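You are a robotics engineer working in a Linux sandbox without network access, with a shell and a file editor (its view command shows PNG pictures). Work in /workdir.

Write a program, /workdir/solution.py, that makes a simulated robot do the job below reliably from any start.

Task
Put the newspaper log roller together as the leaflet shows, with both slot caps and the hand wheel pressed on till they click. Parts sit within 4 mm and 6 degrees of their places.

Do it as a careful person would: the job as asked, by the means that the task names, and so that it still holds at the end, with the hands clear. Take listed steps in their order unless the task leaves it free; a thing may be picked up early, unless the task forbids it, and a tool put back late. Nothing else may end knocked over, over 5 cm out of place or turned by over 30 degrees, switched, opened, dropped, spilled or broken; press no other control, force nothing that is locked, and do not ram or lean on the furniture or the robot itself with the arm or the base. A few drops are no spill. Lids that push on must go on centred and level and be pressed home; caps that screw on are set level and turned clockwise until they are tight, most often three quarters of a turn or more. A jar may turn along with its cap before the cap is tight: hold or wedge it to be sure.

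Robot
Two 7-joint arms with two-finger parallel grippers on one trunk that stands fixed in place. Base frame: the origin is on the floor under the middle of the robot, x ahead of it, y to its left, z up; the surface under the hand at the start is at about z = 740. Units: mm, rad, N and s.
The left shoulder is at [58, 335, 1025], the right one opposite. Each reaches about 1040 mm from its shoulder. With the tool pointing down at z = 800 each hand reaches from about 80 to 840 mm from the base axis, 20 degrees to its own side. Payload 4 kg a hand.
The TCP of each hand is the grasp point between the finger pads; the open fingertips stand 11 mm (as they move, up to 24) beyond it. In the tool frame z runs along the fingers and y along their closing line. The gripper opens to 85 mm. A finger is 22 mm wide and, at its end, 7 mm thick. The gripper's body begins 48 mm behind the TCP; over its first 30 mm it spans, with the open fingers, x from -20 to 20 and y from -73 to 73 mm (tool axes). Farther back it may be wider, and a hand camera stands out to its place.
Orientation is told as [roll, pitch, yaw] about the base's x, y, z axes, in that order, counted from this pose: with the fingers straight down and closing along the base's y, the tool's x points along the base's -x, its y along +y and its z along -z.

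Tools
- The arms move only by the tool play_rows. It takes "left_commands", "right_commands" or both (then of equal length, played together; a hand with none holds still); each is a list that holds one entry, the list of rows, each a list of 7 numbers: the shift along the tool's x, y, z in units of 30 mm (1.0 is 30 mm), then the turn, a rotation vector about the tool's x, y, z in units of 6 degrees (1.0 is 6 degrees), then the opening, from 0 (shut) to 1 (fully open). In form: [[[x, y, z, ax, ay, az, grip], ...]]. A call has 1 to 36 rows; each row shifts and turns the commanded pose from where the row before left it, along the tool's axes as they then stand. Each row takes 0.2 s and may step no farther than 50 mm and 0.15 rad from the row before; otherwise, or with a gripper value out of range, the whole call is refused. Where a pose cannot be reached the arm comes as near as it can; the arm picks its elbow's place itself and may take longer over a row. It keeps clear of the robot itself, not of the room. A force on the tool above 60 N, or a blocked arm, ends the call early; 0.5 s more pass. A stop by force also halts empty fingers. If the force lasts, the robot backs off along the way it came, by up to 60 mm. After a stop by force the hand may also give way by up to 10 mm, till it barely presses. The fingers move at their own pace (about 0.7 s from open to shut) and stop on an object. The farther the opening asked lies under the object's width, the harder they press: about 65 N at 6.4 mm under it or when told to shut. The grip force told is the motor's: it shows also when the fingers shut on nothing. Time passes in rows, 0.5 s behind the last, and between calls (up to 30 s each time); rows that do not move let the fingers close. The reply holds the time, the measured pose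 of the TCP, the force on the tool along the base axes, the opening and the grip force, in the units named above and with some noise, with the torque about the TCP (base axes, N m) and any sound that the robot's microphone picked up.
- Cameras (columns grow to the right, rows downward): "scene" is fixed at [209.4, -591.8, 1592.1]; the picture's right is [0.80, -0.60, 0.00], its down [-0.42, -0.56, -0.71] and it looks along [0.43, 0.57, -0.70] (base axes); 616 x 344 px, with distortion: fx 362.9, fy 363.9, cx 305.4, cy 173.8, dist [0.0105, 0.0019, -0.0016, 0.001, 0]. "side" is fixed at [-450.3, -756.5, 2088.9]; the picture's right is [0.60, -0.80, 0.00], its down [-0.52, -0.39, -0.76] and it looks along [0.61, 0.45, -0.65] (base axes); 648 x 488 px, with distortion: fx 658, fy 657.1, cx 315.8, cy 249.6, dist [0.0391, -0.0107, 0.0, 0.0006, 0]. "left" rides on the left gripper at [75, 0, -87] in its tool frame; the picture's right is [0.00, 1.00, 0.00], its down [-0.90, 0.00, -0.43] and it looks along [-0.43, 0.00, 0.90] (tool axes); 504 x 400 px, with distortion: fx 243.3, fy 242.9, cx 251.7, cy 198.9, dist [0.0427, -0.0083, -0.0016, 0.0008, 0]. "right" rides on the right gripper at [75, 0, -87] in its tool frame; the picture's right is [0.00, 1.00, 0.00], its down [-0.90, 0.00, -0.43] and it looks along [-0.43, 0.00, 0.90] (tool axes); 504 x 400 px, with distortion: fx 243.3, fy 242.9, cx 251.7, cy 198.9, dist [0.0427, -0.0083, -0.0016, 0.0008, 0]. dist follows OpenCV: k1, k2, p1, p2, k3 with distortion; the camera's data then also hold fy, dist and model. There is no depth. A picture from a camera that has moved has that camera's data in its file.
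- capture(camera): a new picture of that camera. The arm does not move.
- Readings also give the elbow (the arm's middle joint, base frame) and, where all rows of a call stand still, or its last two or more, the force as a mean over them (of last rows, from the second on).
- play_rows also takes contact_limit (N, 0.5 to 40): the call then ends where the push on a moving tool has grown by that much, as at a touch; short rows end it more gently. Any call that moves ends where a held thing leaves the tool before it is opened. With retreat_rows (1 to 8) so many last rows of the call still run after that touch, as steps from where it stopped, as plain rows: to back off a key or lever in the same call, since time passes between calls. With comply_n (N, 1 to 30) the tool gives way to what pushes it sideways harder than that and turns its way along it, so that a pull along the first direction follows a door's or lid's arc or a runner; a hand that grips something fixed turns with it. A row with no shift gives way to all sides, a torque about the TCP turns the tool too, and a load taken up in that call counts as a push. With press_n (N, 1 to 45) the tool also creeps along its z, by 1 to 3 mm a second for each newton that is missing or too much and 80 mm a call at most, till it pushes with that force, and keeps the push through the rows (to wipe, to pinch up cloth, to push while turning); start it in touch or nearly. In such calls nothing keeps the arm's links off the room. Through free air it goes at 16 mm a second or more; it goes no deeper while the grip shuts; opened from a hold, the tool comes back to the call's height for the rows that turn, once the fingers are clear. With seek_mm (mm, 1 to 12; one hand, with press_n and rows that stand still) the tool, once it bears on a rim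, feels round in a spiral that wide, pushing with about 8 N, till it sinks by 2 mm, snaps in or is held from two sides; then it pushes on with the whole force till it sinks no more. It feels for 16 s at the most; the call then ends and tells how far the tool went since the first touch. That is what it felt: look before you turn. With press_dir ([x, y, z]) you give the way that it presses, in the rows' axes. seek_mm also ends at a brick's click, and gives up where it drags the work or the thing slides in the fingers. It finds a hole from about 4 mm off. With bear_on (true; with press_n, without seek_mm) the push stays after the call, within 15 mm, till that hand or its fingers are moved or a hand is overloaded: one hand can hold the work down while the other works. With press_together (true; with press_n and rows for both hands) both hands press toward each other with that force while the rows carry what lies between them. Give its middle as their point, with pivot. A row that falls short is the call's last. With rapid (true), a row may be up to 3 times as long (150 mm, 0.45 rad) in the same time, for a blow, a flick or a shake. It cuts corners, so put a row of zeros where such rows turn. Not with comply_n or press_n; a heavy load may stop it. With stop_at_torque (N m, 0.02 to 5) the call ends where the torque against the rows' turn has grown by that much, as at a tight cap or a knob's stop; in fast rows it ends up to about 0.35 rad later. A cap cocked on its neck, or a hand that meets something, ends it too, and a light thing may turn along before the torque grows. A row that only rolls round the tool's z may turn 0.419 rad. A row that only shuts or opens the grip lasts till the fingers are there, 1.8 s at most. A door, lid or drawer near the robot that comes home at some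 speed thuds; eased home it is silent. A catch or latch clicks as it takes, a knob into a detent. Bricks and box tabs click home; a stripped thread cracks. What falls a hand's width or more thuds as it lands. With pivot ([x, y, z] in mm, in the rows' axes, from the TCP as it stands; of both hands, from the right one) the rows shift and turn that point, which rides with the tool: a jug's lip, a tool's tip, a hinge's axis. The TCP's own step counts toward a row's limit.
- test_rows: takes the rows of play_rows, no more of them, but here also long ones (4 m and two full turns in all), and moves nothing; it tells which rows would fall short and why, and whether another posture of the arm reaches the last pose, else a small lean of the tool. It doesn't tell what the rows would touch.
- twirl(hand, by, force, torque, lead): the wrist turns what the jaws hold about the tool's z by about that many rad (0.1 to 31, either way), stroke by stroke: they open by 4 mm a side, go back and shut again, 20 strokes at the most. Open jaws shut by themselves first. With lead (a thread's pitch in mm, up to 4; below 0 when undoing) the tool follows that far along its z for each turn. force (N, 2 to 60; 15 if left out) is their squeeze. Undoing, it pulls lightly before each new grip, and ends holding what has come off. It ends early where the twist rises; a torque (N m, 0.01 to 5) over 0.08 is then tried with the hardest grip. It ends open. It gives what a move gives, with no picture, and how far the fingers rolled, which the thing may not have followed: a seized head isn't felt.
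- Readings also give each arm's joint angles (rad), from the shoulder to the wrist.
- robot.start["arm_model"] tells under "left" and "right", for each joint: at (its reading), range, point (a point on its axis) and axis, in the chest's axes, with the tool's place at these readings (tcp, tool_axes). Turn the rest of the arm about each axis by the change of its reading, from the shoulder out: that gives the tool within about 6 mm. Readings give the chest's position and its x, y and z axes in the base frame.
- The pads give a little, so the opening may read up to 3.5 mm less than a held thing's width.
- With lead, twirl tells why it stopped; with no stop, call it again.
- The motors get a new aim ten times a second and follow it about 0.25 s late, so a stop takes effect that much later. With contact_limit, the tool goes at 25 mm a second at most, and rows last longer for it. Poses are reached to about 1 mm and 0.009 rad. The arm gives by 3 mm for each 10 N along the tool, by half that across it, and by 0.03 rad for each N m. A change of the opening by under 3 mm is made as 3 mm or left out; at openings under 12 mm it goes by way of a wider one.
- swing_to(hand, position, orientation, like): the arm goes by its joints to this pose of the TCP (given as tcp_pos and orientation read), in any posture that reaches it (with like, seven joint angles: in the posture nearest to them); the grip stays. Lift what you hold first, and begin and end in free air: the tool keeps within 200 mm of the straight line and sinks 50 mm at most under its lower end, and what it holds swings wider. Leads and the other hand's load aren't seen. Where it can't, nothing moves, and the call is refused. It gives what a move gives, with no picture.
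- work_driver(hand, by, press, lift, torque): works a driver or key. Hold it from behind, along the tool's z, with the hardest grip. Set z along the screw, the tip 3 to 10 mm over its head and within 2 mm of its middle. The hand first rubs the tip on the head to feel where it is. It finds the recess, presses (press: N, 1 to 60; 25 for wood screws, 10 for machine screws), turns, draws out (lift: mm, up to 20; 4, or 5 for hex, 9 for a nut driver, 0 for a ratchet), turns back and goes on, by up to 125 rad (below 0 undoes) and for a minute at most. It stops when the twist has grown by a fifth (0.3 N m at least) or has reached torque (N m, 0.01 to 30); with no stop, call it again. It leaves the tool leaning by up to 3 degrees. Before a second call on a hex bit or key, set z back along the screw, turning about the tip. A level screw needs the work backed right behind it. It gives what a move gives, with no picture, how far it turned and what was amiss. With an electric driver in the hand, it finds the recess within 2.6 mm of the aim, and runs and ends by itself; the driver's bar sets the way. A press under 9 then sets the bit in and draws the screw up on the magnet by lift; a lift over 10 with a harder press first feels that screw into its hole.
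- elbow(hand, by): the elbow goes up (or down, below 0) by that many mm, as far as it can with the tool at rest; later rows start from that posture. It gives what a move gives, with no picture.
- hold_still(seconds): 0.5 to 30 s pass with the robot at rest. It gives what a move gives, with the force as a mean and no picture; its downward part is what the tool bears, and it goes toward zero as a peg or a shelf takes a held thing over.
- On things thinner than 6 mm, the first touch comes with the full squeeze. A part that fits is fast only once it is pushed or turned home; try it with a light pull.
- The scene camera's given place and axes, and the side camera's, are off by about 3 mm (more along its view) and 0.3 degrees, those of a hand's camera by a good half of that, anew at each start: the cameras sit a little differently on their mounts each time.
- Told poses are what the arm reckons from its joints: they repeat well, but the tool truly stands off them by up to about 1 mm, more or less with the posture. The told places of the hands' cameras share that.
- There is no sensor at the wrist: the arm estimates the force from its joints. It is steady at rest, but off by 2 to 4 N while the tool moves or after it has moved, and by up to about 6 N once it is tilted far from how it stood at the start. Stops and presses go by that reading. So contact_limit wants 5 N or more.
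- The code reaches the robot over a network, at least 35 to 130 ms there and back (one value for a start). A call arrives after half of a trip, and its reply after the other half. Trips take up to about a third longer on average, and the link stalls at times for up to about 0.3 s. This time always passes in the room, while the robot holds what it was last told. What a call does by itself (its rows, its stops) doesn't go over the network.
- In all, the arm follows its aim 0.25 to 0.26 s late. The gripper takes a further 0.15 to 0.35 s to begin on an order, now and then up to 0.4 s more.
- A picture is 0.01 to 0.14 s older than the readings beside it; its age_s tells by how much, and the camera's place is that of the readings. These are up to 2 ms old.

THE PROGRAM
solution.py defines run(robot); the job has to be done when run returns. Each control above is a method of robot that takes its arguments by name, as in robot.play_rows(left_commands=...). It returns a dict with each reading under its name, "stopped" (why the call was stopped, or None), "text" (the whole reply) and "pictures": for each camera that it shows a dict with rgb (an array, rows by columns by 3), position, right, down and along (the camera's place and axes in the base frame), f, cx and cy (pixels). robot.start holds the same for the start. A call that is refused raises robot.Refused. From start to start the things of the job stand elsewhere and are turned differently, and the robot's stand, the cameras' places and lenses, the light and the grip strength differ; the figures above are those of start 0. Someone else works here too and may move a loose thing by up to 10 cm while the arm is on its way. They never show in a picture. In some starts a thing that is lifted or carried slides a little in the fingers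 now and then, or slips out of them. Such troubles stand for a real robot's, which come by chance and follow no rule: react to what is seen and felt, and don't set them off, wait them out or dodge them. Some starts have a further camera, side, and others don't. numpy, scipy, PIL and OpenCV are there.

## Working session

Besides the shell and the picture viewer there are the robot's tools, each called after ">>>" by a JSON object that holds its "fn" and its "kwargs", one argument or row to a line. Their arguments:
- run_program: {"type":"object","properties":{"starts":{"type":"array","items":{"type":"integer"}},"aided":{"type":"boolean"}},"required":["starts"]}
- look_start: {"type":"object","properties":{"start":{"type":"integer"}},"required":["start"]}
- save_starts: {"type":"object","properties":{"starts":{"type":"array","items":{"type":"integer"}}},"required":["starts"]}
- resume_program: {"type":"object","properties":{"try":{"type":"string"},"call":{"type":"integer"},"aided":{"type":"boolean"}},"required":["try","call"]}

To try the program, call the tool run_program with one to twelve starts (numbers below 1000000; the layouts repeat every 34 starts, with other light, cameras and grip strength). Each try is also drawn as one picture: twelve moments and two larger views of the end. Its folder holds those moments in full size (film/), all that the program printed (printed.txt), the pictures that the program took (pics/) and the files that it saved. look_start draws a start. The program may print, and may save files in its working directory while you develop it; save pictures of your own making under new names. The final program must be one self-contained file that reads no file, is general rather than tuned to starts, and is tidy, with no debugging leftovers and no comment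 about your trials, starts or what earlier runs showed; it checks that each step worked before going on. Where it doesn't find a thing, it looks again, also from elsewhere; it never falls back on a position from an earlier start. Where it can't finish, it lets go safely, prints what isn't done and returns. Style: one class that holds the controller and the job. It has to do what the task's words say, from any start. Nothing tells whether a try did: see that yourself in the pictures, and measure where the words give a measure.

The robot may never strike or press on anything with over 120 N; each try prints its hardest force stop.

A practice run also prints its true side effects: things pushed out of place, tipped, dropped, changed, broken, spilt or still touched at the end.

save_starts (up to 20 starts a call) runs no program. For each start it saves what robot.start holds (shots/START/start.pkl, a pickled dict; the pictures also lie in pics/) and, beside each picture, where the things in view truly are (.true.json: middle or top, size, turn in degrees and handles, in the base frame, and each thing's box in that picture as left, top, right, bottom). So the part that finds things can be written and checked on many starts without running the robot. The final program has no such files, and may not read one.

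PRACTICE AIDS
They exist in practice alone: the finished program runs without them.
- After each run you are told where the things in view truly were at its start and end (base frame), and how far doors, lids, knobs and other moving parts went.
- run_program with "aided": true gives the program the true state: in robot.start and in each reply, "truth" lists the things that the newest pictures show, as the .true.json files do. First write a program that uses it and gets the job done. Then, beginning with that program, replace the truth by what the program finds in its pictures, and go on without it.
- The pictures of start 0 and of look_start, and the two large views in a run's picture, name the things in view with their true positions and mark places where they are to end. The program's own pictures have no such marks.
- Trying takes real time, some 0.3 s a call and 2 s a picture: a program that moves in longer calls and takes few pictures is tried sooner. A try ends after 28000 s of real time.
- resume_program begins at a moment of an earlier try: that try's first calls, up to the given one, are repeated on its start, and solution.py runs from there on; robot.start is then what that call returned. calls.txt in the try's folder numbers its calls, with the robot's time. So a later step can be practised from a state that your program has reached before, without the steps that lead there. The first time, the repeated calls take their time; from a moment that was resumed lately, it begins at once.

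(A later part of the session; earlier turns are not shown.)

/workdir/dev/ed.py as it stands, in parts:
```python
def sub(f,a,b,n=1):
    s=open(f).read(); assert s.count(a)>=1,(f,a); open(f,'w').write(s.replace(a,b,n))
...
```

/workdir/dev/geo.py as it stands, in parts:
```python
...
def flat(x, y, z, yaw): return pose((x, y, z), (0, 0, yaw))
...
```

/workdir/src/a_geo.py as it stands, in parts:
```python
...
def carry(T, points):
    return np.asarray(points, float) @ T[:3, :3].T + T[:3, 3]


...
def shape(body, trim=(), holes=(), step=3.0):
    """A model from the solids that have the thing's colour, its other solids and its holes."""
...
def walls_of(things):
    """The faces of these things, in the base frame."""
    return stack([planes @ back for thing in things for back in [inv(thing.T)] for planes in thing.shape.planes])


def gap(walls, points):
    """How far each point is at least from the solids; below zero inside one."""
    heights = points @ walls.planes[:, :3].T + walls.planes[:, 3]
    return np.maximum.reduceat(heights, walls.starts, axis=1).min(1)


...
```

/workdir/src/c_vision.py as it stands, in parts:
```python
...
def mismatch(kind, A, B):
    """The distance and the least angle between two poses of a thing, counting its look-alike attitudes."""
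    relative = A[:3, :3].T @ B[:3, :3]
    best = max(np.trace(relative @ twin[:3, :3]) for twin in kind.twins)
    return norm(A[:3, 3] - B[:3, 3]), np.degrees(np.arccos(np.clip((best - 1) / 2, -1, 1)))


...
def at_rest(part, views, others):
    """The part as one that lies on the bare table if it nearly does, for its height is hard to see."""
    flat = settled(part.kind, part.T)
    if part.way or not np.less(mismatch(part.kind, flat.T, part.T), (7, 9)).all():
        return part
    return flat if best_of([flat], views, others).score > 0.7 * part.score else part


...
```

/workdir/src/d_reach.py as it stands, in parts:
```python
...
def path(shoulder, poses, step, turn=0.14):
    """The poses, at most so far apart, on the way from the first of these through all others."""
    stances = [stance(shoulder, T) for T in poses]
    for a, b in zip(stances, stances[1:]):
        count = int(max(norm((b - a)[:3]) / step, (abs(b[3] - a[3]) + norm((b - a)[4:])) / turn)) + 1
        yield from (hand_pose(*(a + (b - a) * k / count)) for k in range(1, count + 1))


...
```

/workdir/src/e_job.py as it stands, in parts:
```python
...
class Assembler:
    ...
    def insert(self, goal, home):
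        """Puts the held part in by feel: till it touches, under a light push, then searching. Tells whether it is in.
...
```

```bash
cd /workdir && sed -n 1,260p src/e_job.py
```

```text
# The controller and the job

# Where each hand's camera looks over the table: its place, its yaw and its outward tilt in degrees.
SURVEY = dict(right=[(600, -280, 1150, 180, 12), (770, -300, 1150, 180, 15), (690, -60, 1180, 180, 40),
                     (650, 0, 1150, 180, 12), (650, -20, 1040, 250, 12)],
              left=[(560, 430, 1150, 180, 12), (770, 430, 1150, 180, 18), (740, 170, 1150, 180, 28),
                    (570, 110, 1150, 180, 12), (650, 100, 1040, 110, 12)])
SURVEY_SHIFTS = [(0, 0, 0), (-40, 40, -40), (30, -50, 30)]
# Where a part is aimed across its way in, one attempt after the other.
ATTEMPTS = [(0, 0), (0, 0), (2.5, 0), (-2.5, 0), (0, 2.5), (0, -2.5)]


class Assembler:
    """Drives the two arms, keeps a model of the table, and works through the leaflet."""

    def __init__(self, robot):
        self.robot, self.state = robot, robot.start
        self.shoulders = {hand: np.array([58, side * 335, 1025.0]) for hand, side in zip(HANDS, (1, -1))}
        self.aims = {hand: self.tool(hand) for hand in HANDS}
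        self.openings = dict.fromkeys(HANDS, OPEN)
        self.mounts = dict.fromkeys(HANDS, SAME)
        self.survey_shifts = cycle(SURVEY_SHIFTS)
        self.grasps = {step.kind.name: [grasps(step.kind, hold) for hold in step.kind.grips] for step in STEPS}
        self.machine, self.scenery, self.loose = [], [], []
        self.fallen = {}
        self.hand = self.held = None
        self.clicked = False

    # Moving

    def tool(self, hand=None):
        hand = hand or self.hand
        T = pose(self.state[f'{hand}_tcp_pos'])
        T[:3, :3] = Rotation.from_euler('xyz', self.state[f'{hand}_orientation']).as_matrix()
        return T @ DOWN

    def reading(self, name):
        return self.state[f'{self.hand}_{name}']

    def play(self, changes, **options):
        """Plays these changes of the tool's pose as rows; returns why they were stopped, if they were."""
        rows = [[*(T[:3, 3] / 30).tolist(), *(turn_of(T) / np.radians(6)).tolist(), self.openings[self.hand] / OPEN]
                for T in changes]
        for first in range(0, len(rows), 36):
            self.state = self.robot.play_rows(**{f'{self.hand}_commands': [rows[first:first + 36]]}, **options)
            self.clicked |= any(word in str(self.state.get('heard')) for word in ('snap', 'click'))
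            if self.state['stopped']:
                break
        return self.state['stopped']

    def move(self, *targets, step=40, **options):
        """Moves the tool through these poses; returns why it was stopped, if it was."""
        start = self.aims[self.hand]
        poses = [start, *path(self.shoulders[self.hand], [start, *targets], step)]
        stopped = self.play([inv(a) @ b for a, b in zip(poses, poses[1:])], **options)
        self.aims[self.hand] = self.tool() if stopped else targets[-1]
        return stopped

    def go(self, *targets, **options):
        """Moves through free air, and makes sure that the hand has arrived with its load."""
        distance = apart(self.aims[self.hand], targets[-1])[0]
        stopped = self.move(*targets, **options)
        miss = apart(self.tool(), targets[-1])[0]
        if distance > 40 or miss > 1.5:
            self.aims[self.hand] = self.tool()
        self.check_load()
        if stopped or miss > 20:
            raise RuntimeError(f'the {self.hand} hand did not arrive ({stopped})')

    def jaws(self, opening):
        self.openings[self.hand] = min(opening, OPEN)
        self.play([SAME, SAME])

    def holding(self):
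        return abs(self.reading('grip_width') - self.held.hold.width) < 4 and self.reading('grip_force') > 8

    def check_load(self):
        if self.held and not self.holding():
            raise RuntimeError(f'the {self.held.kind.name} has left the fingers')

    def things(self, but=None):
        loose = [part for part in self.loose if part is not but]
        return self.machine + self.scenery + loose + rests_of(loose)

    def travel(self, target):
        """Goes to this pose, or as far above it as clears everything. A load is carried low."""
        shoulder, start, things = self.shoulders[self.hand], self.aims[self.hand], self.things()
        points = hand_points(round(self.reading('grip_width')))
        route, level = [start, *path(shoulder, [start, target], 25)], max(start[2, 3], target[2, 3])
        if self.held:
            load = carry(self.held.in_hand, self.held.shape.points[::3])
            route = route_for(shoulder, start, target, load[::4], things)
            points, level = np.vstack([points, load]), min(start[2, 3], target[2, 3])

        def at(T, height):
            return within_reach(shoulder, shifted(T, UP * (height - T[2, 3])))

        def clear_height(T, lowest):
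            for height in np.arange(lowest, TABLE + 600, 10):
                if reaches(shoulder, tool := at(T, height)) and clearance(points, [tool], things) > 24:
                    return height
            return lowest

        levels = [start[2, 3], *[level] * (len(route) - 2), target[2, 3]]
        heights = np.array([clear_height(T, lowest) for T, lowest in zip(route, levels)])
        if self.held:
            heights[-1] = levels[-1]
        rows_apart = np.abs(np.subtract.outer(*[np.arange(len(route))] * 2))
        smooth = (heights - (25 if self.held else 0) * np.maximum(rows_apart - 1, 0)).max(1)
        self.go(*(at(T, height) for T, height in zip(route, smooth)), at(target, heights[-1]))
        if not self.held and abs(self.reading('joint angles')[2]) > 0.6:
            self.state = self.robot.elbow(hand=self.hand, by=100)
            self.aims[self.hand] = self.tool()

    def unwind(self):
        """Turns both wrists away from the ends of their travel."""
        for self.hand, side in (('right', 1), ('left', -1)):
            self.play([pose(turn=UP * side * self.reading('joint angles')[6] / 16)] * 8)
            self.aims[self.hand] = self.tool()

    def park(self):
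        """Moves the hand out of the way, and brings an arm that has turned a joint round into its usual posture."""
        side = 1 if self.hand == 'left' else -1
        place, yaw, usual = [400, side * 580, 1060], -side * 2.6, [-side * 0.6, 0.3, 0, 1.5, 0, 1.4, 0]
        with suppress(RuntimeError):
            self.travel(hand_pose(*place, yaw))
        if np.abs(np.subtract(self.reading('joint angles'), usual)).max() > 1.2 and self.tool()[2, 3] > TABLE + 200:
            with suppress(self.robot.Refused):
                self.state = self.robot.swing_to(hand=self.hand, position=place, orientation=[0, 0, yaw], like=usual)
            self.aims[self.hand] = self.tool()
        if norm(self.tool()[:3, 3] - place) > 100:
            raise RuntimeError(f'the {self.hand} hand is stuck')

    def use(self, hand):
        """Makes this hand the working one, after the other has gone out of the way."""
        if self.hand not in (None, hand):
            self.park()
        self.hand = hand

    # Looking

    def look(self):
        picture = self.robot.capture(camera=self.hand)['pictures'][self.hand]
        return view_of(picture, self.hand, self.tool(), self.reading('grip_width'), self.mounts[self.hand])

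    def close_up(self, spot, yaw, distance, aside):
        self.travel(within_reach(self.shoulders[self.hand], hand_pose(*spot, yaw)) @ pose((aside, 0, -distance)))
        return self.look()

    def survey(self):
        """Pictures of the whole table from both hands, each time from other places."""
        views, shift = [], next(self.survey_shifts)
        for hand in ('right', 'left'):
            self.use(hand)
            for *place, yaw, tilt in SURVEY[hand]:
                T = turned(2, yaw) @ turned(1, tilt) @ DOWN
                T = within_reach(self.shoulders[hand], shifted(T, np.add(place, shift) - carry(T, CAMERA)))
                (self.travel if self.machine else self.go)(T)
                views.append(self.look())
        return views

    def take_stock(self):
        """Finds the base, the leaflet's stand and the parts, and calibrates the cameras."""
        self.unwind()
        for _ in SURVEY_SHIFTS:
            views = self.survey()
            if base := find(BASE, views, []):
                self.mounts = calibrate(views, base)
                self.machine = [base]
                self.scenery = list(filter(None, [find(LEAFLET, views, self.machine)]))
                return self.find_parts(views)
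        raise RuntimeError('the base is not to be seen')

    def find_parts(self, views):
        """Makes sure of the parts that are not yet on the machine, and looks for those that are missing."""
        self.loose = list(filter(None, [seen_again(part, views, self.things(but=part)) for part in self.loose]))
        wanted = [step.kind for step in STEPS[len(self.machine) - 1:]]
        for kind in (TROUGH, CHEEK, WHEEL, ROLLER, SPINDLE, BOARD, CAP):
            for _ in range(sum(k is kind for k in wanted) - sum(part.kind is kind for part in self.loose)):
                hints = [thing_at(kind, roller.T @ pose((x, 0, -5)) @ twin, kind.lies[0]) for roller in self.loose
                         if kind is SPINDLE and roller.kind is ROLLER for x in (-56, 56) for twin in HALF_TURN]
                found = None if kind.name in self.fallen else find(kind, views, self.things(), hints)
                self.loose += filter(None, [found or self.find_fallen(kind, views)])
        print('found', [(t.kind.name[-5:], t.T[:3, 3].round().tolist(), t.way and [w is t.way for w in t.kind.lies].index(True), round(float(t.score), 2)) for t in self.loose]) #dbg

    def find_fallen(self, kind, views):
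        """Finds a part that may lie anyhow, and looks at it closely from four sides."""
        things = self.things()

        def search(pictures, hints):
            best = find(kind, pictures, things, hints, kind.lies)
            return best if best and best.score > 0.6 else better(best, hunt(kind, pictures, things))

        part = search(views, [thing_at(kind, T, way) for T, way in self.fallen.get(kind.name, [])])
        if part is None:
            return None
        middle = carry(part.T, kind.shape.centre)
        self.use(min(HANDS, key=lambda hand: norm(middle - self.shoulders[hand])))
        self.loose.append(part)
        yaw = arm_state(self.shoulders[self.hand], pose(middle) @ DOWN)[1]
        close = [self.close_up(middle, yaw + twist, 60 + kind.shape.radius, max(100 - kind.shape.radius, 30))
                 for twist in (-2.3, -0.8, 0.8, 2.3)]
        self.loose.pop()
        part = search(close, [thing_at(kind, part.T, part.way)]) or part
        return right_way_up(at_rest(part, close, things), close, things)

    def remeasure(self, part, views):
        """Measures a loose part afresh; tells whether a plan made for it still holds."""
        seen = seen_again(part, views, self.things(but=part))
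        if seen is None or evidence(seen, views[-1:], self.things(but=part) + rests_of([seen])).score < FAINT:
            raise RuntimeError(f'the {part.kind.name} is no longer where it was')
        print('   seen', round(seen.score, 2), round(evidence(seen, views[-1:], self.things(but=part) + rests_of([seen])).score, 2), np.round(mismatch(part.kind, seen.T, part.T), 1), end='') #dbg
        off, part.T = apart(seen.T, part.T), seen.T
        return np.less(off, 8).all()

    def measure_load(self):
        """Measures the held part in the fingers; returns the shift of the machine that this picture shows."""
        view, held, others = self.look(), self.held, self.scenery + self.loose
        seen = in_fingers(view, held, others)
        held.in_hand = inv(self.tool()) @ seen.T
        base = as_seen(view, self.machine, others + [seen])[0].T
        slide = held.in_hand @ inv(held.gripped[0]) #dbg
        print('\n   load', slide[:3, 3].round(1), np.degrees(turn_of(slide)).round(1), round(seen.score, 2), 'drift', (base - self.machine[0].T)[:3, 3].round(1), end='') #dbg
        return base @ inv(self.machine[0].T)

    def sits_right(self, part):
        """Looks whether the part that was put on the machine last lies where it belongs."""
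        yaw, others = stance(self.shoulders[self.hand], self.tool())[3], self.scenery + self.loose
        view = self.close_up(part.T[:3, 3], yaw, 90, 18)
        *_, seen = machine = as_seen(view, self.machine, others)
        wanted = seen.T
        locate([(view, seen)], freedom([seen], None, 1.5, 1.5), machine + others)
        print('   sits', np.round(mismatch(part.kind, seen.T, wanted), 1), (seen.T - wanted)[:3, 3].round(1), round(evidence(seen, [view], machine + others).score, 2), round(evidence(seen, [view], machine + others).seen, 2)) #dbg
        return in_place(seen, wanted) and evidence(seen, [view], machine + others).score > SURE

    # Picking and placing

    def plan_for(self, parts, goal, openings):
        options = [plan for part in parts for plan in plans(self.shoulders, self.grasps[part.kind.name], part, goal)]
        return easiest(options, self.things(), openings)

    def stopovers(self, part):
        """The ways to set a part down on a free spot of the table that both it and the machine are near to."""
        spots = box(range(380, 640, 20), range(-500, 520, 20), (TABLE + 4,))
        room = np.minimum(gap(walls_of(self.things(but=part)), spots) - part.shape.radius, 90)
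        spot = spots[np.argmax(room - norm(spots - part.T[:3, 3], axis=1) / 8)] - UP * 4
        for way, yaw in product([way for way in part.kind.lies if not way.rest], range(0, 360, 30)):
            yield goal_for(part.kind, pose(spot) @ turned(2, yaw) @ way.T, depth=10, lie=way)

    def choose(self, goal):
        """The easiest plan that brings a part to this goal, or else to a stopover where it can be gripped anew."""
        parts = [part for part in self.loose if part.kind is goal.kind]
        if not parts:
            raise RuntimeError(f'the {goal.kind.name} is not to be seen')
        if goal.kind.name in self.fallen:
            parts = [part for part in parts if part.way is not goal.kind.lies[0]][:1] or parts
        options, openings = [], {}
        if plan := self.plan_for(parts, goal, openings):
```

```bash
cd /workdir && sed -n 260,510p src/e_job.py; cat dev/tail.py dev/build.py dev/ed.py dev/ev.py
```

```text
        if plan := self.plan_for(parts, goal, openings):
            return plan
        for stopover in self.stopovers(parts[0]):
            if first := self.plan_for(parts[:1], stopover, openings):
                second = self.plan_for([thing_at(goal.kind, stopover.T, stopover.lie)], goal, openings)
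                options.append((first.cost + (second.cost if second else 50 + apart(stopover.lie.T, SAME)[1]), first))
        if not options:
            raise RuntimeError(f'there is no way to take the {goal.kind.name} up')
        return min(options, key=lambda option: option[0])[1]

    def pick(self, plan):
        """Takes the part up; returns False if it turns out to lie otherwise than planned for."""
        part = plan.part
        print('\n ', round(self.state['t']), part.kind.name, plan.hand, round(plan.cost, 1), plan.hold.width, plan.opening, plan.grasp[:3, 3].round(0), plan.grasp[:3, 2].round(2), len(plan.gripped), 'STOPOVER' * bool(plan.goal.lie)) #dbg
        self.use(plan.hand)
        self.travel(shifted(part.T @ plan.take, UP * 70))
        self.jaws(plan.opening)
        views = [self.look()]
        if not self.remeasure(part, views):
            return False
        self.go(shifted(part.T @ plan.take, UP * 25), part.T @ plan.take, step=10, contact_limit=12)
        if not self.remeasure(part, views + [self.look()]):
            self.draw_off()
            return False
        self.go(part.T @ plan.take, step=5)
        self.jaws(plan.hold.shut)
        self.loose = [thing for thing in self.loose if thing is not part]
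        self.scenery += rests_of([part])
        self.held = Data(kind=part.kind, shape=part.shape, hold=plan.hold, gripped=plan.gripped, in_hand=plan.gripped[0],
                         doubtful=not part.way, origin=self.aims[self.hand], spots=[(part.T, part.way), (plan.goal.T, plan.goal.lie)])
        self.check_load()
        self.go(shifted(self.aims[self.hand], UP * 25), step=9)
        return True

    def line_up(self, plan, offset):
        """Brings the held part before its goal, so far to the side; returns the tool's pose with the part at home."""
        goal, drift = plan.goal, SAME
        before = -goal.way * (goal.depth + 7)
        aside = offset[0] * goal.T[:3, 0] + offset[1] * np.cross(goal.T[:3, 0], goal.way)

        def home():
            tool = drift @ shifted(goal.T, aside) @ plan.twin @ inv(self.held.in_hand)
            if not reaches(plan.shoulder, shifted(tool, before / 2)):
                raise RuntimeError(f'the {goal.kind.name} has turned too far in the fingers')
            return tool

        self.travel(shifted(home(), before + UP * 25))
        drift = self.measure_load()
        self.go(shifted(home(), before), step=10)
        for _ in range(3):
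            drift = self.measure_load()
            off = apart(self.tool(), shifted(home(), before))
            self.go(shifted(home(), before), step=10)
            if np.less(off, (1.5, 1)).all():
                break
        return home()

    def beyond(self, home, way):
        return (self.tool() - home)[:3, 3] @ way

    def insert(self, goal, home):
        """Puts the held part in by feel: till it touches, under a light push, then searching. Tells whether it is in.

        A cheek would turn between the pads in a search.
        """
        way = goal.way

        def inside():
            self.check_load()
            return goal.lie or -self.beyond(home, way) - goal.let_go < min((goal.depth - goal.let_go) / 2, 7)

        self.move(shifted(home, way * (-goal.let_go or 10)), step=3, contact_limit=8)
        print('\n   inserted', bool(self.state['stopped']), (self.tool() - home)[:3, 3].round(1), self.reading('wrist_force'), self.state.get('heard')) #dbg
        for rows, search in [(6, {})] + [(2, dict(seek_mm=4))] * (goal.kind is not CHEEK):
            if not inside():
                stopped = self.play([SAME] * rows, press_n=10, press_dir=(home[:3, :3].T @ way).tolist(), **search)
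                self.aims[self.hand] = shifted(self.tool(), way * (0 if stopped else 5))
                print('   sought' if search else '   pushed', (self.tool() - home)[:3, 3].round(1), self.reading('wrist_force'), self.state.get('heard'), (self.state['stopped'] or '')[30:70]) #dbg
        return inside()

    def press(self, home, way, slack):
        """Pushes on step by step till it clicks, or till the force or the way beyond home has grown too great."""
        for _ in range(14):
            spent = self.beyond(home, way) > slack or way @ self.reading('wrist_force') < -48
            if self.clicked or spent or self.move(shifted(self.aims[self.hand], way * 4), step=2):
                break
            print('   pressed', round(self.beyond(home, way), 1), self.reading('wrist_force'), self.state.get('heard'), (self.state['stopped'] or '')[:50]) #dbg

    def draw_back(self, home, way):
        """Draws the gripped part back to its home: the cheeks have play in their sockets, and lean when pushed."""
        middle = max(self.beyond(home, way) - 4.5, 0)
        for _ in range(5):
            print('   beyond', round(self.beyond(home, way), 1), self.reading('wrist_force')) #dbg
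            if (rest := self.beyond(home, way) - middle) < 0.7:
                break
            self.move(shifted(self.aims[self.hand], -way * np.clip(rest, 1.5, 3)), step=1.5)

    def true_up(self, part, way, off):
        """Grips a fitted part anew that has been pushed about so far along the way, and draws it back."""
        self.use(part.plan.hand)
        self.travel(shifted(part.home, UP * 70))
        self.jaws(part.plan.hold.width + 16)
        self.go(shifted(part.home, way * off + UP * 25), shifted(part.home, way * off), step=10, contact_limit=12)
        self.jaws(part.plan.hold.shut)
        self.draw_back(part.home, way)
        self.release()

    def push_home(self, part, way):
        """Presses a part that slides in the grip home with the shut fingertips, on the middle of its back."""
        shoulder, middle = self.shoulders[self.hand], part.T[:3, 3]
        back = middle + way * ((carry(part.T, np.vstack(part.shape.body)) - middle) @ way).min()
        tool = hand_pose(*back + UP * 25, stance(shoulder, part.home)[3], *0.3 * np.cross(way, UP)[:2])
        tool = within_reach(shoulder, tool)
        tips = carry(tool, box((-9, 9), (-7, 7), (tip_reach(0),)))
        tool = shifted(tool, back - tips[tips @ way > (tips @ way).max() - 1.5].mean(0))
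        self.jaws(0)
        self.travel(shifted(tool, UP * 60 - way * 15))
        self.go(shifted(tool, -way * 15), step=10, contact_limit=12)
        self.move(shifted(tool, way * 10), step=3, contact_limit=8)
        self.press(tool, way, 12)
        self.move(shifted(tool, -way * 15), step=5)
        self.draw_off()
        if part.kind is WHEEL and self.clicked:
            self.true_up(part, way, 3.5)

    def place(self, plan):
        """Puts the held part in its place, lets go of it, and makes sure that it has clicked or sits right."""
        goal, way, self.clicked = plan.goal, plan.goal.way, False
        for offset in ATTEMPTS:
            home = self.line_up(plan, offset)
            if self.insert(goal, home):
                break
            self.go(shifted(self.tool(), -way * (goal.depth + 12)), step=5)
            self.held.doubtful = True
        else:
            raise RuntimeError(f'the {goal.kind.name} does not go in')
        if goal.click:
            self.press(home, way, goal.click)
        if goal.click or goal.let_go:
            self.move(shifted(home, way * min(self.beyond(home, way), -goal.let_go or np.inf)), step=3)
        if goal.kind is WHEEL and self.clicked:
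            self.draw_back(home, way)
        print('   eased', (self.tool() - home)[:3, 3].round(1), self.reading('wrist_force')) #dbg
        part = thing_at(goal.kind, goal.T, goal.lie)
        part.plan, part.home = plan, home
        (self.loose if goal.lie else self.machine).append(part)
        self.release(plan.hold.width)
        if goal.click and not self.clicked:
            self.push_home(part, way)
        if not (goal.lie or (self.clicked if goal.click else self.sits_right(part))):
            self.machine.pop()
            self.fallen[goal.kind.name] = [(goal.T, None)]
            raise RuntimeError(f'the {goal.kind.name} does not sit right')

    def draw_off(self):
        """Lifts the hand clear of what lies between its fingers, and opens them wide."""
        for rise, step in ((25, 9), (45, 40)):
            if self.aims[self.hand][2, 3] < TABLE + 250:
                self.go(within_reach(self.shoulders[self.hand], shifted(self.aims[self.hand], UP * rise)), step=step)
        self.jaws(OPEN)

    def release(self, width=0):
        self.jaws(max(self.reading('grip_width'), width) + 5)
        self.held = None
        self.draw_off()

    def set_down(self):
        """Puts the held part back where it lay, or on a free spot of the table if it would not go back there easily."""
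        held, shoulder, spots = self.held, self.shoulders[self.hand], self.held.spots[:1]
        if held.kind is CHEEK or not spots[0][1]:
            spots = [(goal.T, goal.lie) for goal in self.stopovers(thing_at(held.kind, self.tool() @ held.in_hand))]
        tools = np.array([T @ np.array(held.kind.twins) @ inv(held.in_hand) for T, _ in spots])
        efforts = effort(shoulder, held.hold.width, tools, UP * 25)
        best = np.unravel_index(efforts.argmin(), efforts.shape)
        tool = tools[best] if np.isfinite(efforts[best]) else held.origin
        held.spots.append(spots[best[0]])
        self.travel(shifted(tool, UP * 35))
        self.move(shifted(tool, UP * 15), shifted(tool, UP * -5), step=4, contact_limit=8)

    def let_go(self):
        """Frees the hand, and notes where its part may be found."""
        if self.held:
            self.fallen[self.held.kind.name] = self.held.spots
            if self.holding():
                self.set_down()
        self.release()

    def recover(self, goal):
        """Lets go and looks where everything is now. A part may have dropped right into its place."""
        self.let_go()
        self.park()
        self.find_parts(self.survey())
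        for part in self.loose:
            if part.kind is goal.kind and not goal.click and in_place(part, goal.T):
                self.loose = [thing for thing in self.loose if thing is not part]
                self.machine.append(thing_at(goal.kind, goal.T))

    def fit_part(self, step):
        """Brings a part to its place, and starts afresh from a new look whenever something goes wrong."""
        base, done, lost = self.machine[0].T, len(self.machine), False
        goal = Data(**{**vars(step), 'T': base @ step.T, 'way': base[:3, :3] @ step.way})
        for _ in range(24):
            try:
                if lost:
                    self.recover(goal)
                    lost = False
                elif self.pick(plan := self.choose(goal)):
                    self.place(plan)
            except (RuntimeError, self.robot.Refused) as trouble:
                print(f'{trouble}; looking again')
                print(' TROUBLE', self.state['t'], self.state['stopped'], self.state.get('heard'), self.reading('grip_width'), len(self.robot.log)) #dbg
                lost = True
            if len(self.machine) > done:
                return
        raise RuntimeError(f'the {step.kind.name} could not be fitted')

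    def stand_down(self):
        """Leaves both hands empty and clear of everything."""
        try:
            self.let_go()
            self.park()
        except (RuntimeError, self.robot.Refused):
            self.jaws(OPEN)
            self.move(shifted(self.tool(), UP * 100), contact_limit=20)

    def run(self):
        try:
            self.take_stock()
            for step in STEPS:
                self.fit_part(step)
            *_, far_cap, _, wheel = self.machine
            self.true_up(far_cap, wheel.plan.goal.way, 0)
            print('The log roller is put together.')
        except Exception as trouble:
            import traceback; print(' ' + traceback.format_exc()) #dbg
            left = [step.kind.name for step in STEPS[max(len(self.machine) - 1, 0):]]
            print(f'Stopped: {trouble}. Not fitted: {", ".join(left)}.')
        self.let_go() #dbg
        for x, y, yaw, tilt in ((-60, 0, 180, 20), (-20, -100, 180, 15), (-20, 100, 180, 15), (0, -150, 270, 5)): #dbg
            T = turned(2, yaw) @ turned(1, tilt) @ DOWN #dbg
            self.travel(within_reach(self.shoulders[self.hand], shifted(T, self.machine[0].T[:3, 3] + (x, y, 310) - carry(T, CAMERA)))) #dbg
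            self.look() #dbg
        self.stand_down()


def run(robot):
    Assembler(robot).run()


# ---- development recorder (not part of the final program)
import pickle as _pickle, time as _time, builtins as _b
_trace = open('trace.txt', 'w')
def print(*a, **k):
    _b.print(*a, **k, file=_trace, flush=True)
    if 'end' not in k and a and not str(a[0]).startswith(('\n ', ' ', 'found')): _b.print(*a)
class _Recorder:
    def __init__(s, robot):
        s._r = robot; s.start = robot.start; s.Refused = robot.Refused; s.log = [('start', {}, robot.start)]
    def __getattr__(s, name):
        def call(**kw):
            r = getattr(s._r, name)(**kw); s.log.append((name, kw, r)); return r
        return call

_snaps = []
_look = Assembler.look
def _light(t):
    if t is None: return None
    d = dict(T=getattr(t, 'T', None))
    if t.kind.name != 'rest': d.update(kind=t.kind.name, way=None if getattr(t, 'way', None) is None else [w is t.way for w in t.kind.lies].index(True))
    else: d.update(rest=[k.name for k in (CHEEK, SPINDLE, ROLLER, WHEEL) if k.lies[0].rest is t.kind][0])
    if hasattr(t, 'gripped'): d.update(gripped=t.gripped, in_hand=t.in_hand, hold=[g is t.hold for g in t.kind.grips].index(True))
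    return d
def _hooked(self, *a, **k):
    import sys
    v = _look(self, *a, **k)
    _snaps.append(dict(call=len(self.robot.log) - 1, by=sys._getframe(1).f_code.co_name, hand=self.hand, mounts=dict(self.mounts), held=_light(self.held),
                       machine=[_light(t) for t in self.machine], scenery=[_light(t) for t in self.scenery], loose=[_light(t) for t in self.loose], fallen=dict(self.fallen)))
    return v
Assembler.look = _hooked
_travel = Assembler.travel
def _dropping(self, target):
    # practice only: lets a share of the loads fall on the way
    if not (self.held and _DROP) or getattr(self.held, 'tested', 0): return _travel(self, target)
    self.held.tested = 1
    if not hasattr(self, '_rng'): self._rng = np.random.default_rng(int(abs(self.robot.start['left_tcp_pos'][0] * 1000 + self.robot.start['right_tcp_pos'][1] * 10)) + _SEED); self._dropped = {}
    n = len(self.machine)
    if self._dropped.get(n) or self._rng.random() > _DROP.get(self.held.kind.name.split()[1], 0): return _travel(self, target)
    self._dropped[n] = 1; play = self.play; width = self.held.hold.width
    def broken(changes, **k):
        at = int(self._rng.uniform(0, len(changes))); start = max(0, at - 8)
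        if start: play(changes[:start])
        rows = [[*(T[:3, 3] / 30).tolist(), *(turn_of(T) / np.radians(6)).tolist(), (self.openings[self.hand] if i < at - 1 else width + 14) / OPEN] for i, T in list(enumerate(changes))[start:at + 5]]
        self.state = self.robot.play_rows(**{f'{self.hand}_commands': [rows]})
        print(' DROPPED', self.held.kind.name, at, len(changes), self.tool()[:3, 3].round()); return 'dropped'
    self.play = broken
    try: _travel(self, target)
    finally: del self.play
Assembler.travel = _dropping
if 'nopress' in _DROP:
    _press = Assembler.press
    Assembler.press = lambda self, *a: None if self.held else _press(self, *a)
_run = run
def run(robot):
    global _rec
    _rec = rec = _Recorder(robot); t0 = _time.process_time()
    try: _run(rec)
    finally:
        _pickle.dump(rec.log, open('log.pkl', 'wb')); _pickle.dump(_snaps, open('snap.pkl', 'wb')); print('cpu', round(_time.process_time() - t0, 1), 'calls', len(rec.log), 'pictures', sum(n == 'capture' for n, _, _ in rec.log))
import sys,glob
s=''.join(open(f).read() for f in sorted(glob.glob('/workdir/src/*.py')))
if 'final' in sys.argv: s=''.join(l for l in s.splitlines(True) if '#dbg' not in l)
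else:
    drop=next((a[5:] for a in sys.argv if a.startswith('drop=')),'{}'); seed=next((a[5:] for a in sys.argv if a.startswith('seed=')),'0')
    if drop[0]!='{': drop=str(dict.fromkeys('trough cheek spindle roller cap board wheel'.split(),float(drop)))
    s+=f'\n_DROP={drop}; _SEED={seed}\n'+open('/workdir/dev/tail.py').read()
open('/workdir/solution.py','w').write(s)
def sub(f,a,b,n=1):
    s=open(f).read(); assert s.count(a)>=1,(f,a); open(f,'w').write(s.replace(a,b,n))
def between(f,a,b,new):
    s=open(f).read(); i=s.index(a); j=s.index(b,i) if b else len(s); open(f,'w').write(s[:i]+new+s[j:])
A,B,C,D,J=[f'/workdir/src/{n}.py' for n in('a_geo','b_parts','c_vision','d_reach','e_job')]
# end state of aided runs: error of each part from its place
import sys,glob,pickle,numpy as np,re
PL=[('water trough',(0,0,32)),('side cheek',(0,-112,78)),('side cheek',(0,112,78)),('winding spindle',(0,-14,80)),('pressure roller',(0,0,107)),('slot cap',(0,-112,136)),('slot cap',(0,112,136)),('feed board',(-60,0,69)),('hand wheel',(0,-151,80))]
for r in sorted((r for a in sys.argv[1:] for r in glob.glob(f'runs/{a}*')),key=lambda r:(r[:8],int(r.split('start')[1]))):
    try: L=pickle.load(open(r+'/log.pkl','rb')); S=pickle.load(open(r+'/snap.pkl','rb'))
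    except Exception as e: print(r,e); continue
    p=S[-1]['machine'][0]['T'][:3,3]; b=np.array([round((p[0]-640)/50)*50+640,round(p[1]/50)*50,740.])
    tr=[t for s in S[-4:] for t in L[s['call']][2].get('truth') or []]
    out=[]; worst=0
    for n,pl in PL:
        c=[t for t in tr if t['name']==n]
        if not c: out.append(n[-5:]+' ?'); continue
        t=min(c,key=lambda t:np.linalg.norm(t['centre']-b-pl)); e=t['centre']-b-pl; worst=max(worst,np.linalg.norm(e))
        if np.linalg.norm(e)>1.1 or t['tilt']>2 and n not in('winding spindle','pressure roller','hand wheel'): out.append(f"{n.split()[1]} {e.astype(int).tolist()}"+(f" t{t['tilt']}" if t['tilt']>1 else ''))
    T=open(r+'/trace.txt').read(); t=[x[2]['t'] for x in L if 't' in x[2]][-1]
    print(r[5:],f't={t:.0f} worst={worst:.1f}',*out,'| seeks',T.count('sought'),'pushes',T.count('pushed'),'troubles',T.count('TROUBLE'),'STOPPED' if 'Stopped' in T else '')
```

```bash
cd /workdir && cp -r src /tmp/src_v6 && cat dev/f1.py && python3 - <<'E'
import sys; sys.path.insert(0,'dev')
from ed import *
sub(C,"""    if part.way or not np.less(mismatch(part.kind, flat.T, part.T), (7, 9)).all():
        return part
""","""    propped = gap(walls_of(others), carry(flat.T, flat.shape.points)).min() < -2
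    if part.way or propped or not np.less(mismatch(part.kind, flat.T, part.T), (7, 9)).all():
        return part
""")
E
python3 dev/build.py && time python3 dev/f1.py 025 2>&1 | tail -50
```

```text
# find_fallen's close-up stage, offline: truth against result
from s0 import *
for r in sorted(r for a in sys.argv[1:] for r in glob.glob(f'runs/{a}*')):
  S=list(snaps(r,lambda d:d['by']=='close_up' and d['loose'] and (d.get('fallen') or {})))
  i=0
  while i<len(S)-3:
    if S[i+3].n-S[i].n!=3: i+=1; continue
    s=S[i]; p=s.loose[-1]; kind=p.kind; t=true_of(S[i+3],kind,p.T); V=[q.view for q in S[i:i+4]]; i+=4
    things=s.machine+s.scenery+s.loose[:-1]+rests_of(s.loose[:-1])
    b=find(kind,V,things,[thing_at(kind,p.T,p.way)],kind.lies); b=b if b and b.score>.6 else better(b,hunt(kind,V,things)); b=b or p
    w=lambda q:q.way and [x is q.way for x in kind.lies].index(True)
    sb=f'{middle(kind,b.T)-t["centre"]} {w(b)} {b.score:.2f}' if t else '?'
    q=right_way_up(at_rest(b,V,things),V,things)
    print(r[5:],s.call,kind.name,t and (t['centre'],t['tilt']),'|',sb,'->',t and middle(kind,q.T)-t['centre'],w(q),round(q.score,2))
025_start19 63 water trough ([591.0, 181.0, 754.0], 0) | [0.9 0.8 0. ] 0 0.62 -> [0.9 0.8 0. ] 0 0.62
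025_start19 189 pressure roller ([664.0, -224.0, 773.0], 88) | [-0.4 -0.2 -0.9] None 0.70 -> [-0.4 -0.2 -0.9] None 0.7
025_start19 258 slot cap ([874.0, -157.0, 749.0], 90) | [ 0.3  0.4 -1. ] 0 0.73 -> [-0.9  0.7  0.5] 1 0.74
025_start19 369 feed board ([654.0, 512.0, 746.0], 0) | [2.2 1.2 3.7] None 0.66 -> [2.  1.4 0. ] 0 0.61
025_start19 437 hand wheel ([686.0, -259.0, 764.0], 180) | [-0.8  0.4 -2.6] None 0.45 -> [-0.8  0.4 -2.6] None 0.45
025_start21 64 water trough ([644.0, -4.0, 778.0], 0) | [-0.4 -2.4 -0.1] None 0.54 -> [-0.4 -2.4 -0.1] None 1
025_start21 117 water trough ([641.0, -4.0, 778.0], 0) | [ 0.9  0.5 -2.4] None 0.57 -> [ 0.9  0.5 -2.4] None 0.57
025_start21 203 side cheek ([636.0, 202.0, 756.0], 81) | [ 0.1  1.6 -2.6] None 0.73 -> [ 0.1  1.6 -2.6] None 0.73
025_start21 274 winding spindle ([640.0, -13.0, 820.0], 90) | [-0.2 -1.6  0.3] None 0.42 -> [-0.2 -1.6  0.3] None 0.42
025_start21 318 pressure roller ([861.0, 4.0, 756.0], 90) | [ 0.6  1.3 -2.6] None 0.63 -> [-0.2  1.   0. ] 1 0.6
025_start21 443 slot cap ([464.0, 19.0, 748.0], 0) | [0.2 1.2 0. ] 0 0.89 -> [ 0.1  1.2 -0. ] 0 0.86
025_start21 519 slot cap ([592.0, 407.0, 748.0], 0) | [-0.3  0.5  0. ] 0 0.79 -> [-0.4  0.6 -0. ] 0 0.79
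025_start21 595 feed board ([543.0, 336.0, 746.0], 0) | [-0.1  0.8 -0. ] 0 0.79 -> [-0.1  0.8 -0. ] 0 0.79
025_start21 640 feed board ([543.0, 336.0, 746.0], 0) | [-0.6  1.1  0. ] 0 0.76 -> [-0.6  1.1  0. ] 0 0.76
025_start22 63 water trough ([664.0, 192.0, 754.0], 0) | [ 0.9 -1.6  0. ] 0 0.66 -> [ 0.9 -1.6  0. ] 0 0.66
025_start22 173 winding spindle ([640.0, -14.0, 820.0], 90) | [ 0.3 -1.  -4.3] None 0.72 -> [ 0.3 -1.  -4.3] None 0.72
025_start22 292 slot cap ([468.0, 31.0, 749.0], 90) | [-0.8 -0.6 -1. ] 0 0.68 -> [-0.6 -0.7  0.5] 1 0.52
025_start22 368 slot cap ([629.0, 198.0, 749.0], 90) | [-1.1 -1.2 -1. ] 0 0.67 -> [-1.5 -0.4  0.5] 1 0.53
025_start22 438 feed board ([483.0, 170.0, 746.0], 0) | [-0.4 -1.7 -4.1] None 0.62 -> [-1.8 -2.2  0. ] 0 0.52
025_start3 65 water trough ([457.0, 67.0, 754.0], 0) | [0.5 0.6 0. ] 0 0.82 -> [0.5 0.6 0. ] 0 0.82
025_start3 111 water trough ([457.0, 52.0, 754.0], 0) | [0.3 0.8 0. ] 0 0.85 -> [0.3 0.8 0. ] 0 0.85
025_start3 178 side cheek ([503.0, -31.0, 756.0], 99) | [-1.8  0.9 -3. ] None 0.62 -> [-1.8  0.9 -3. ] None 0.62
025_start3 304 pressure roller ([654.0, -202.0, 774.0], 88) | [ 1.3  0.4 -3. ] None 0.64 -> [ 1.3  0.4 -3. ] None 0.64
025_start3 371 slot cap ([782.0, -84.0, 749.0], 90) | [-0.6 -0.2 -1. ] 0 0.71 -> [-0.8  0.   0.5] 1 0.71
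025_start3 466 slot cap ([636.0, 235.0, 748.0], 0) | [ 0.4 -0.1  0. ] 0 0.93 -> [ 0.4 -0.1  0. ] 0 0.93
025_start7 108 side cheek ([771.0, 529.0, 808.0], 0) | [-0.3 -0.3 -0. ] 0 0.54 -> [-0.3 -0.3 -0. ] 0 0.54
025_start7 155 side cheek ([652.0, 232.0, 818.0], 0) | [0.1 0.7 0.1] None 0.57 -> [0.1 0.7 0.1] None 0.57
025_start7 308 feed board ([620.0, 368.0, 746.0], 0) | [-0.9  0.1 -0. ] 0 0.71 -> [-0.9  0.1 -0. ] 0 0.71
025_start7 355 feed board ([519.0, 167.0, 746.0], 0) | [-0.5  0.4  0. ] 0 0.73 -> [-0.5  0.4  0. ] 0 0.73
025_start7 398 feed board ([504.0, 227.0, 746.0], 0) | [-0.7 -0.1 -0. ] 0 0.70 -> [-0.7 -0.1 -0. ] 0 0.7
025_start7 467 hand wheel ([650.0, -179.0, 767.0], 90) | [ 0.7  0.1 -1. ] 3 0.54 -> [ 0.7  0.1 -1. ] 3 0.54
025_start7 513 hand wheel ([669.0, -164.0, 756.0], 180) | [ 0.6  1.  -0. ] 1 0.52 -> [ 0.6  1.  -0. ] 1 0.52
025_start7 559 hand wheel None | ? -> None 1 0.5
025_start7 604 hand wheel ([694.0, -428.0, 756.0], 180) | [ 0.5  1.4 -0. ] 1 0.51 -> [ 0.5  1.4 -0. ] 1 0.51
real	1m3.618s
user	1m10.755s
sys	0m2.708s
```

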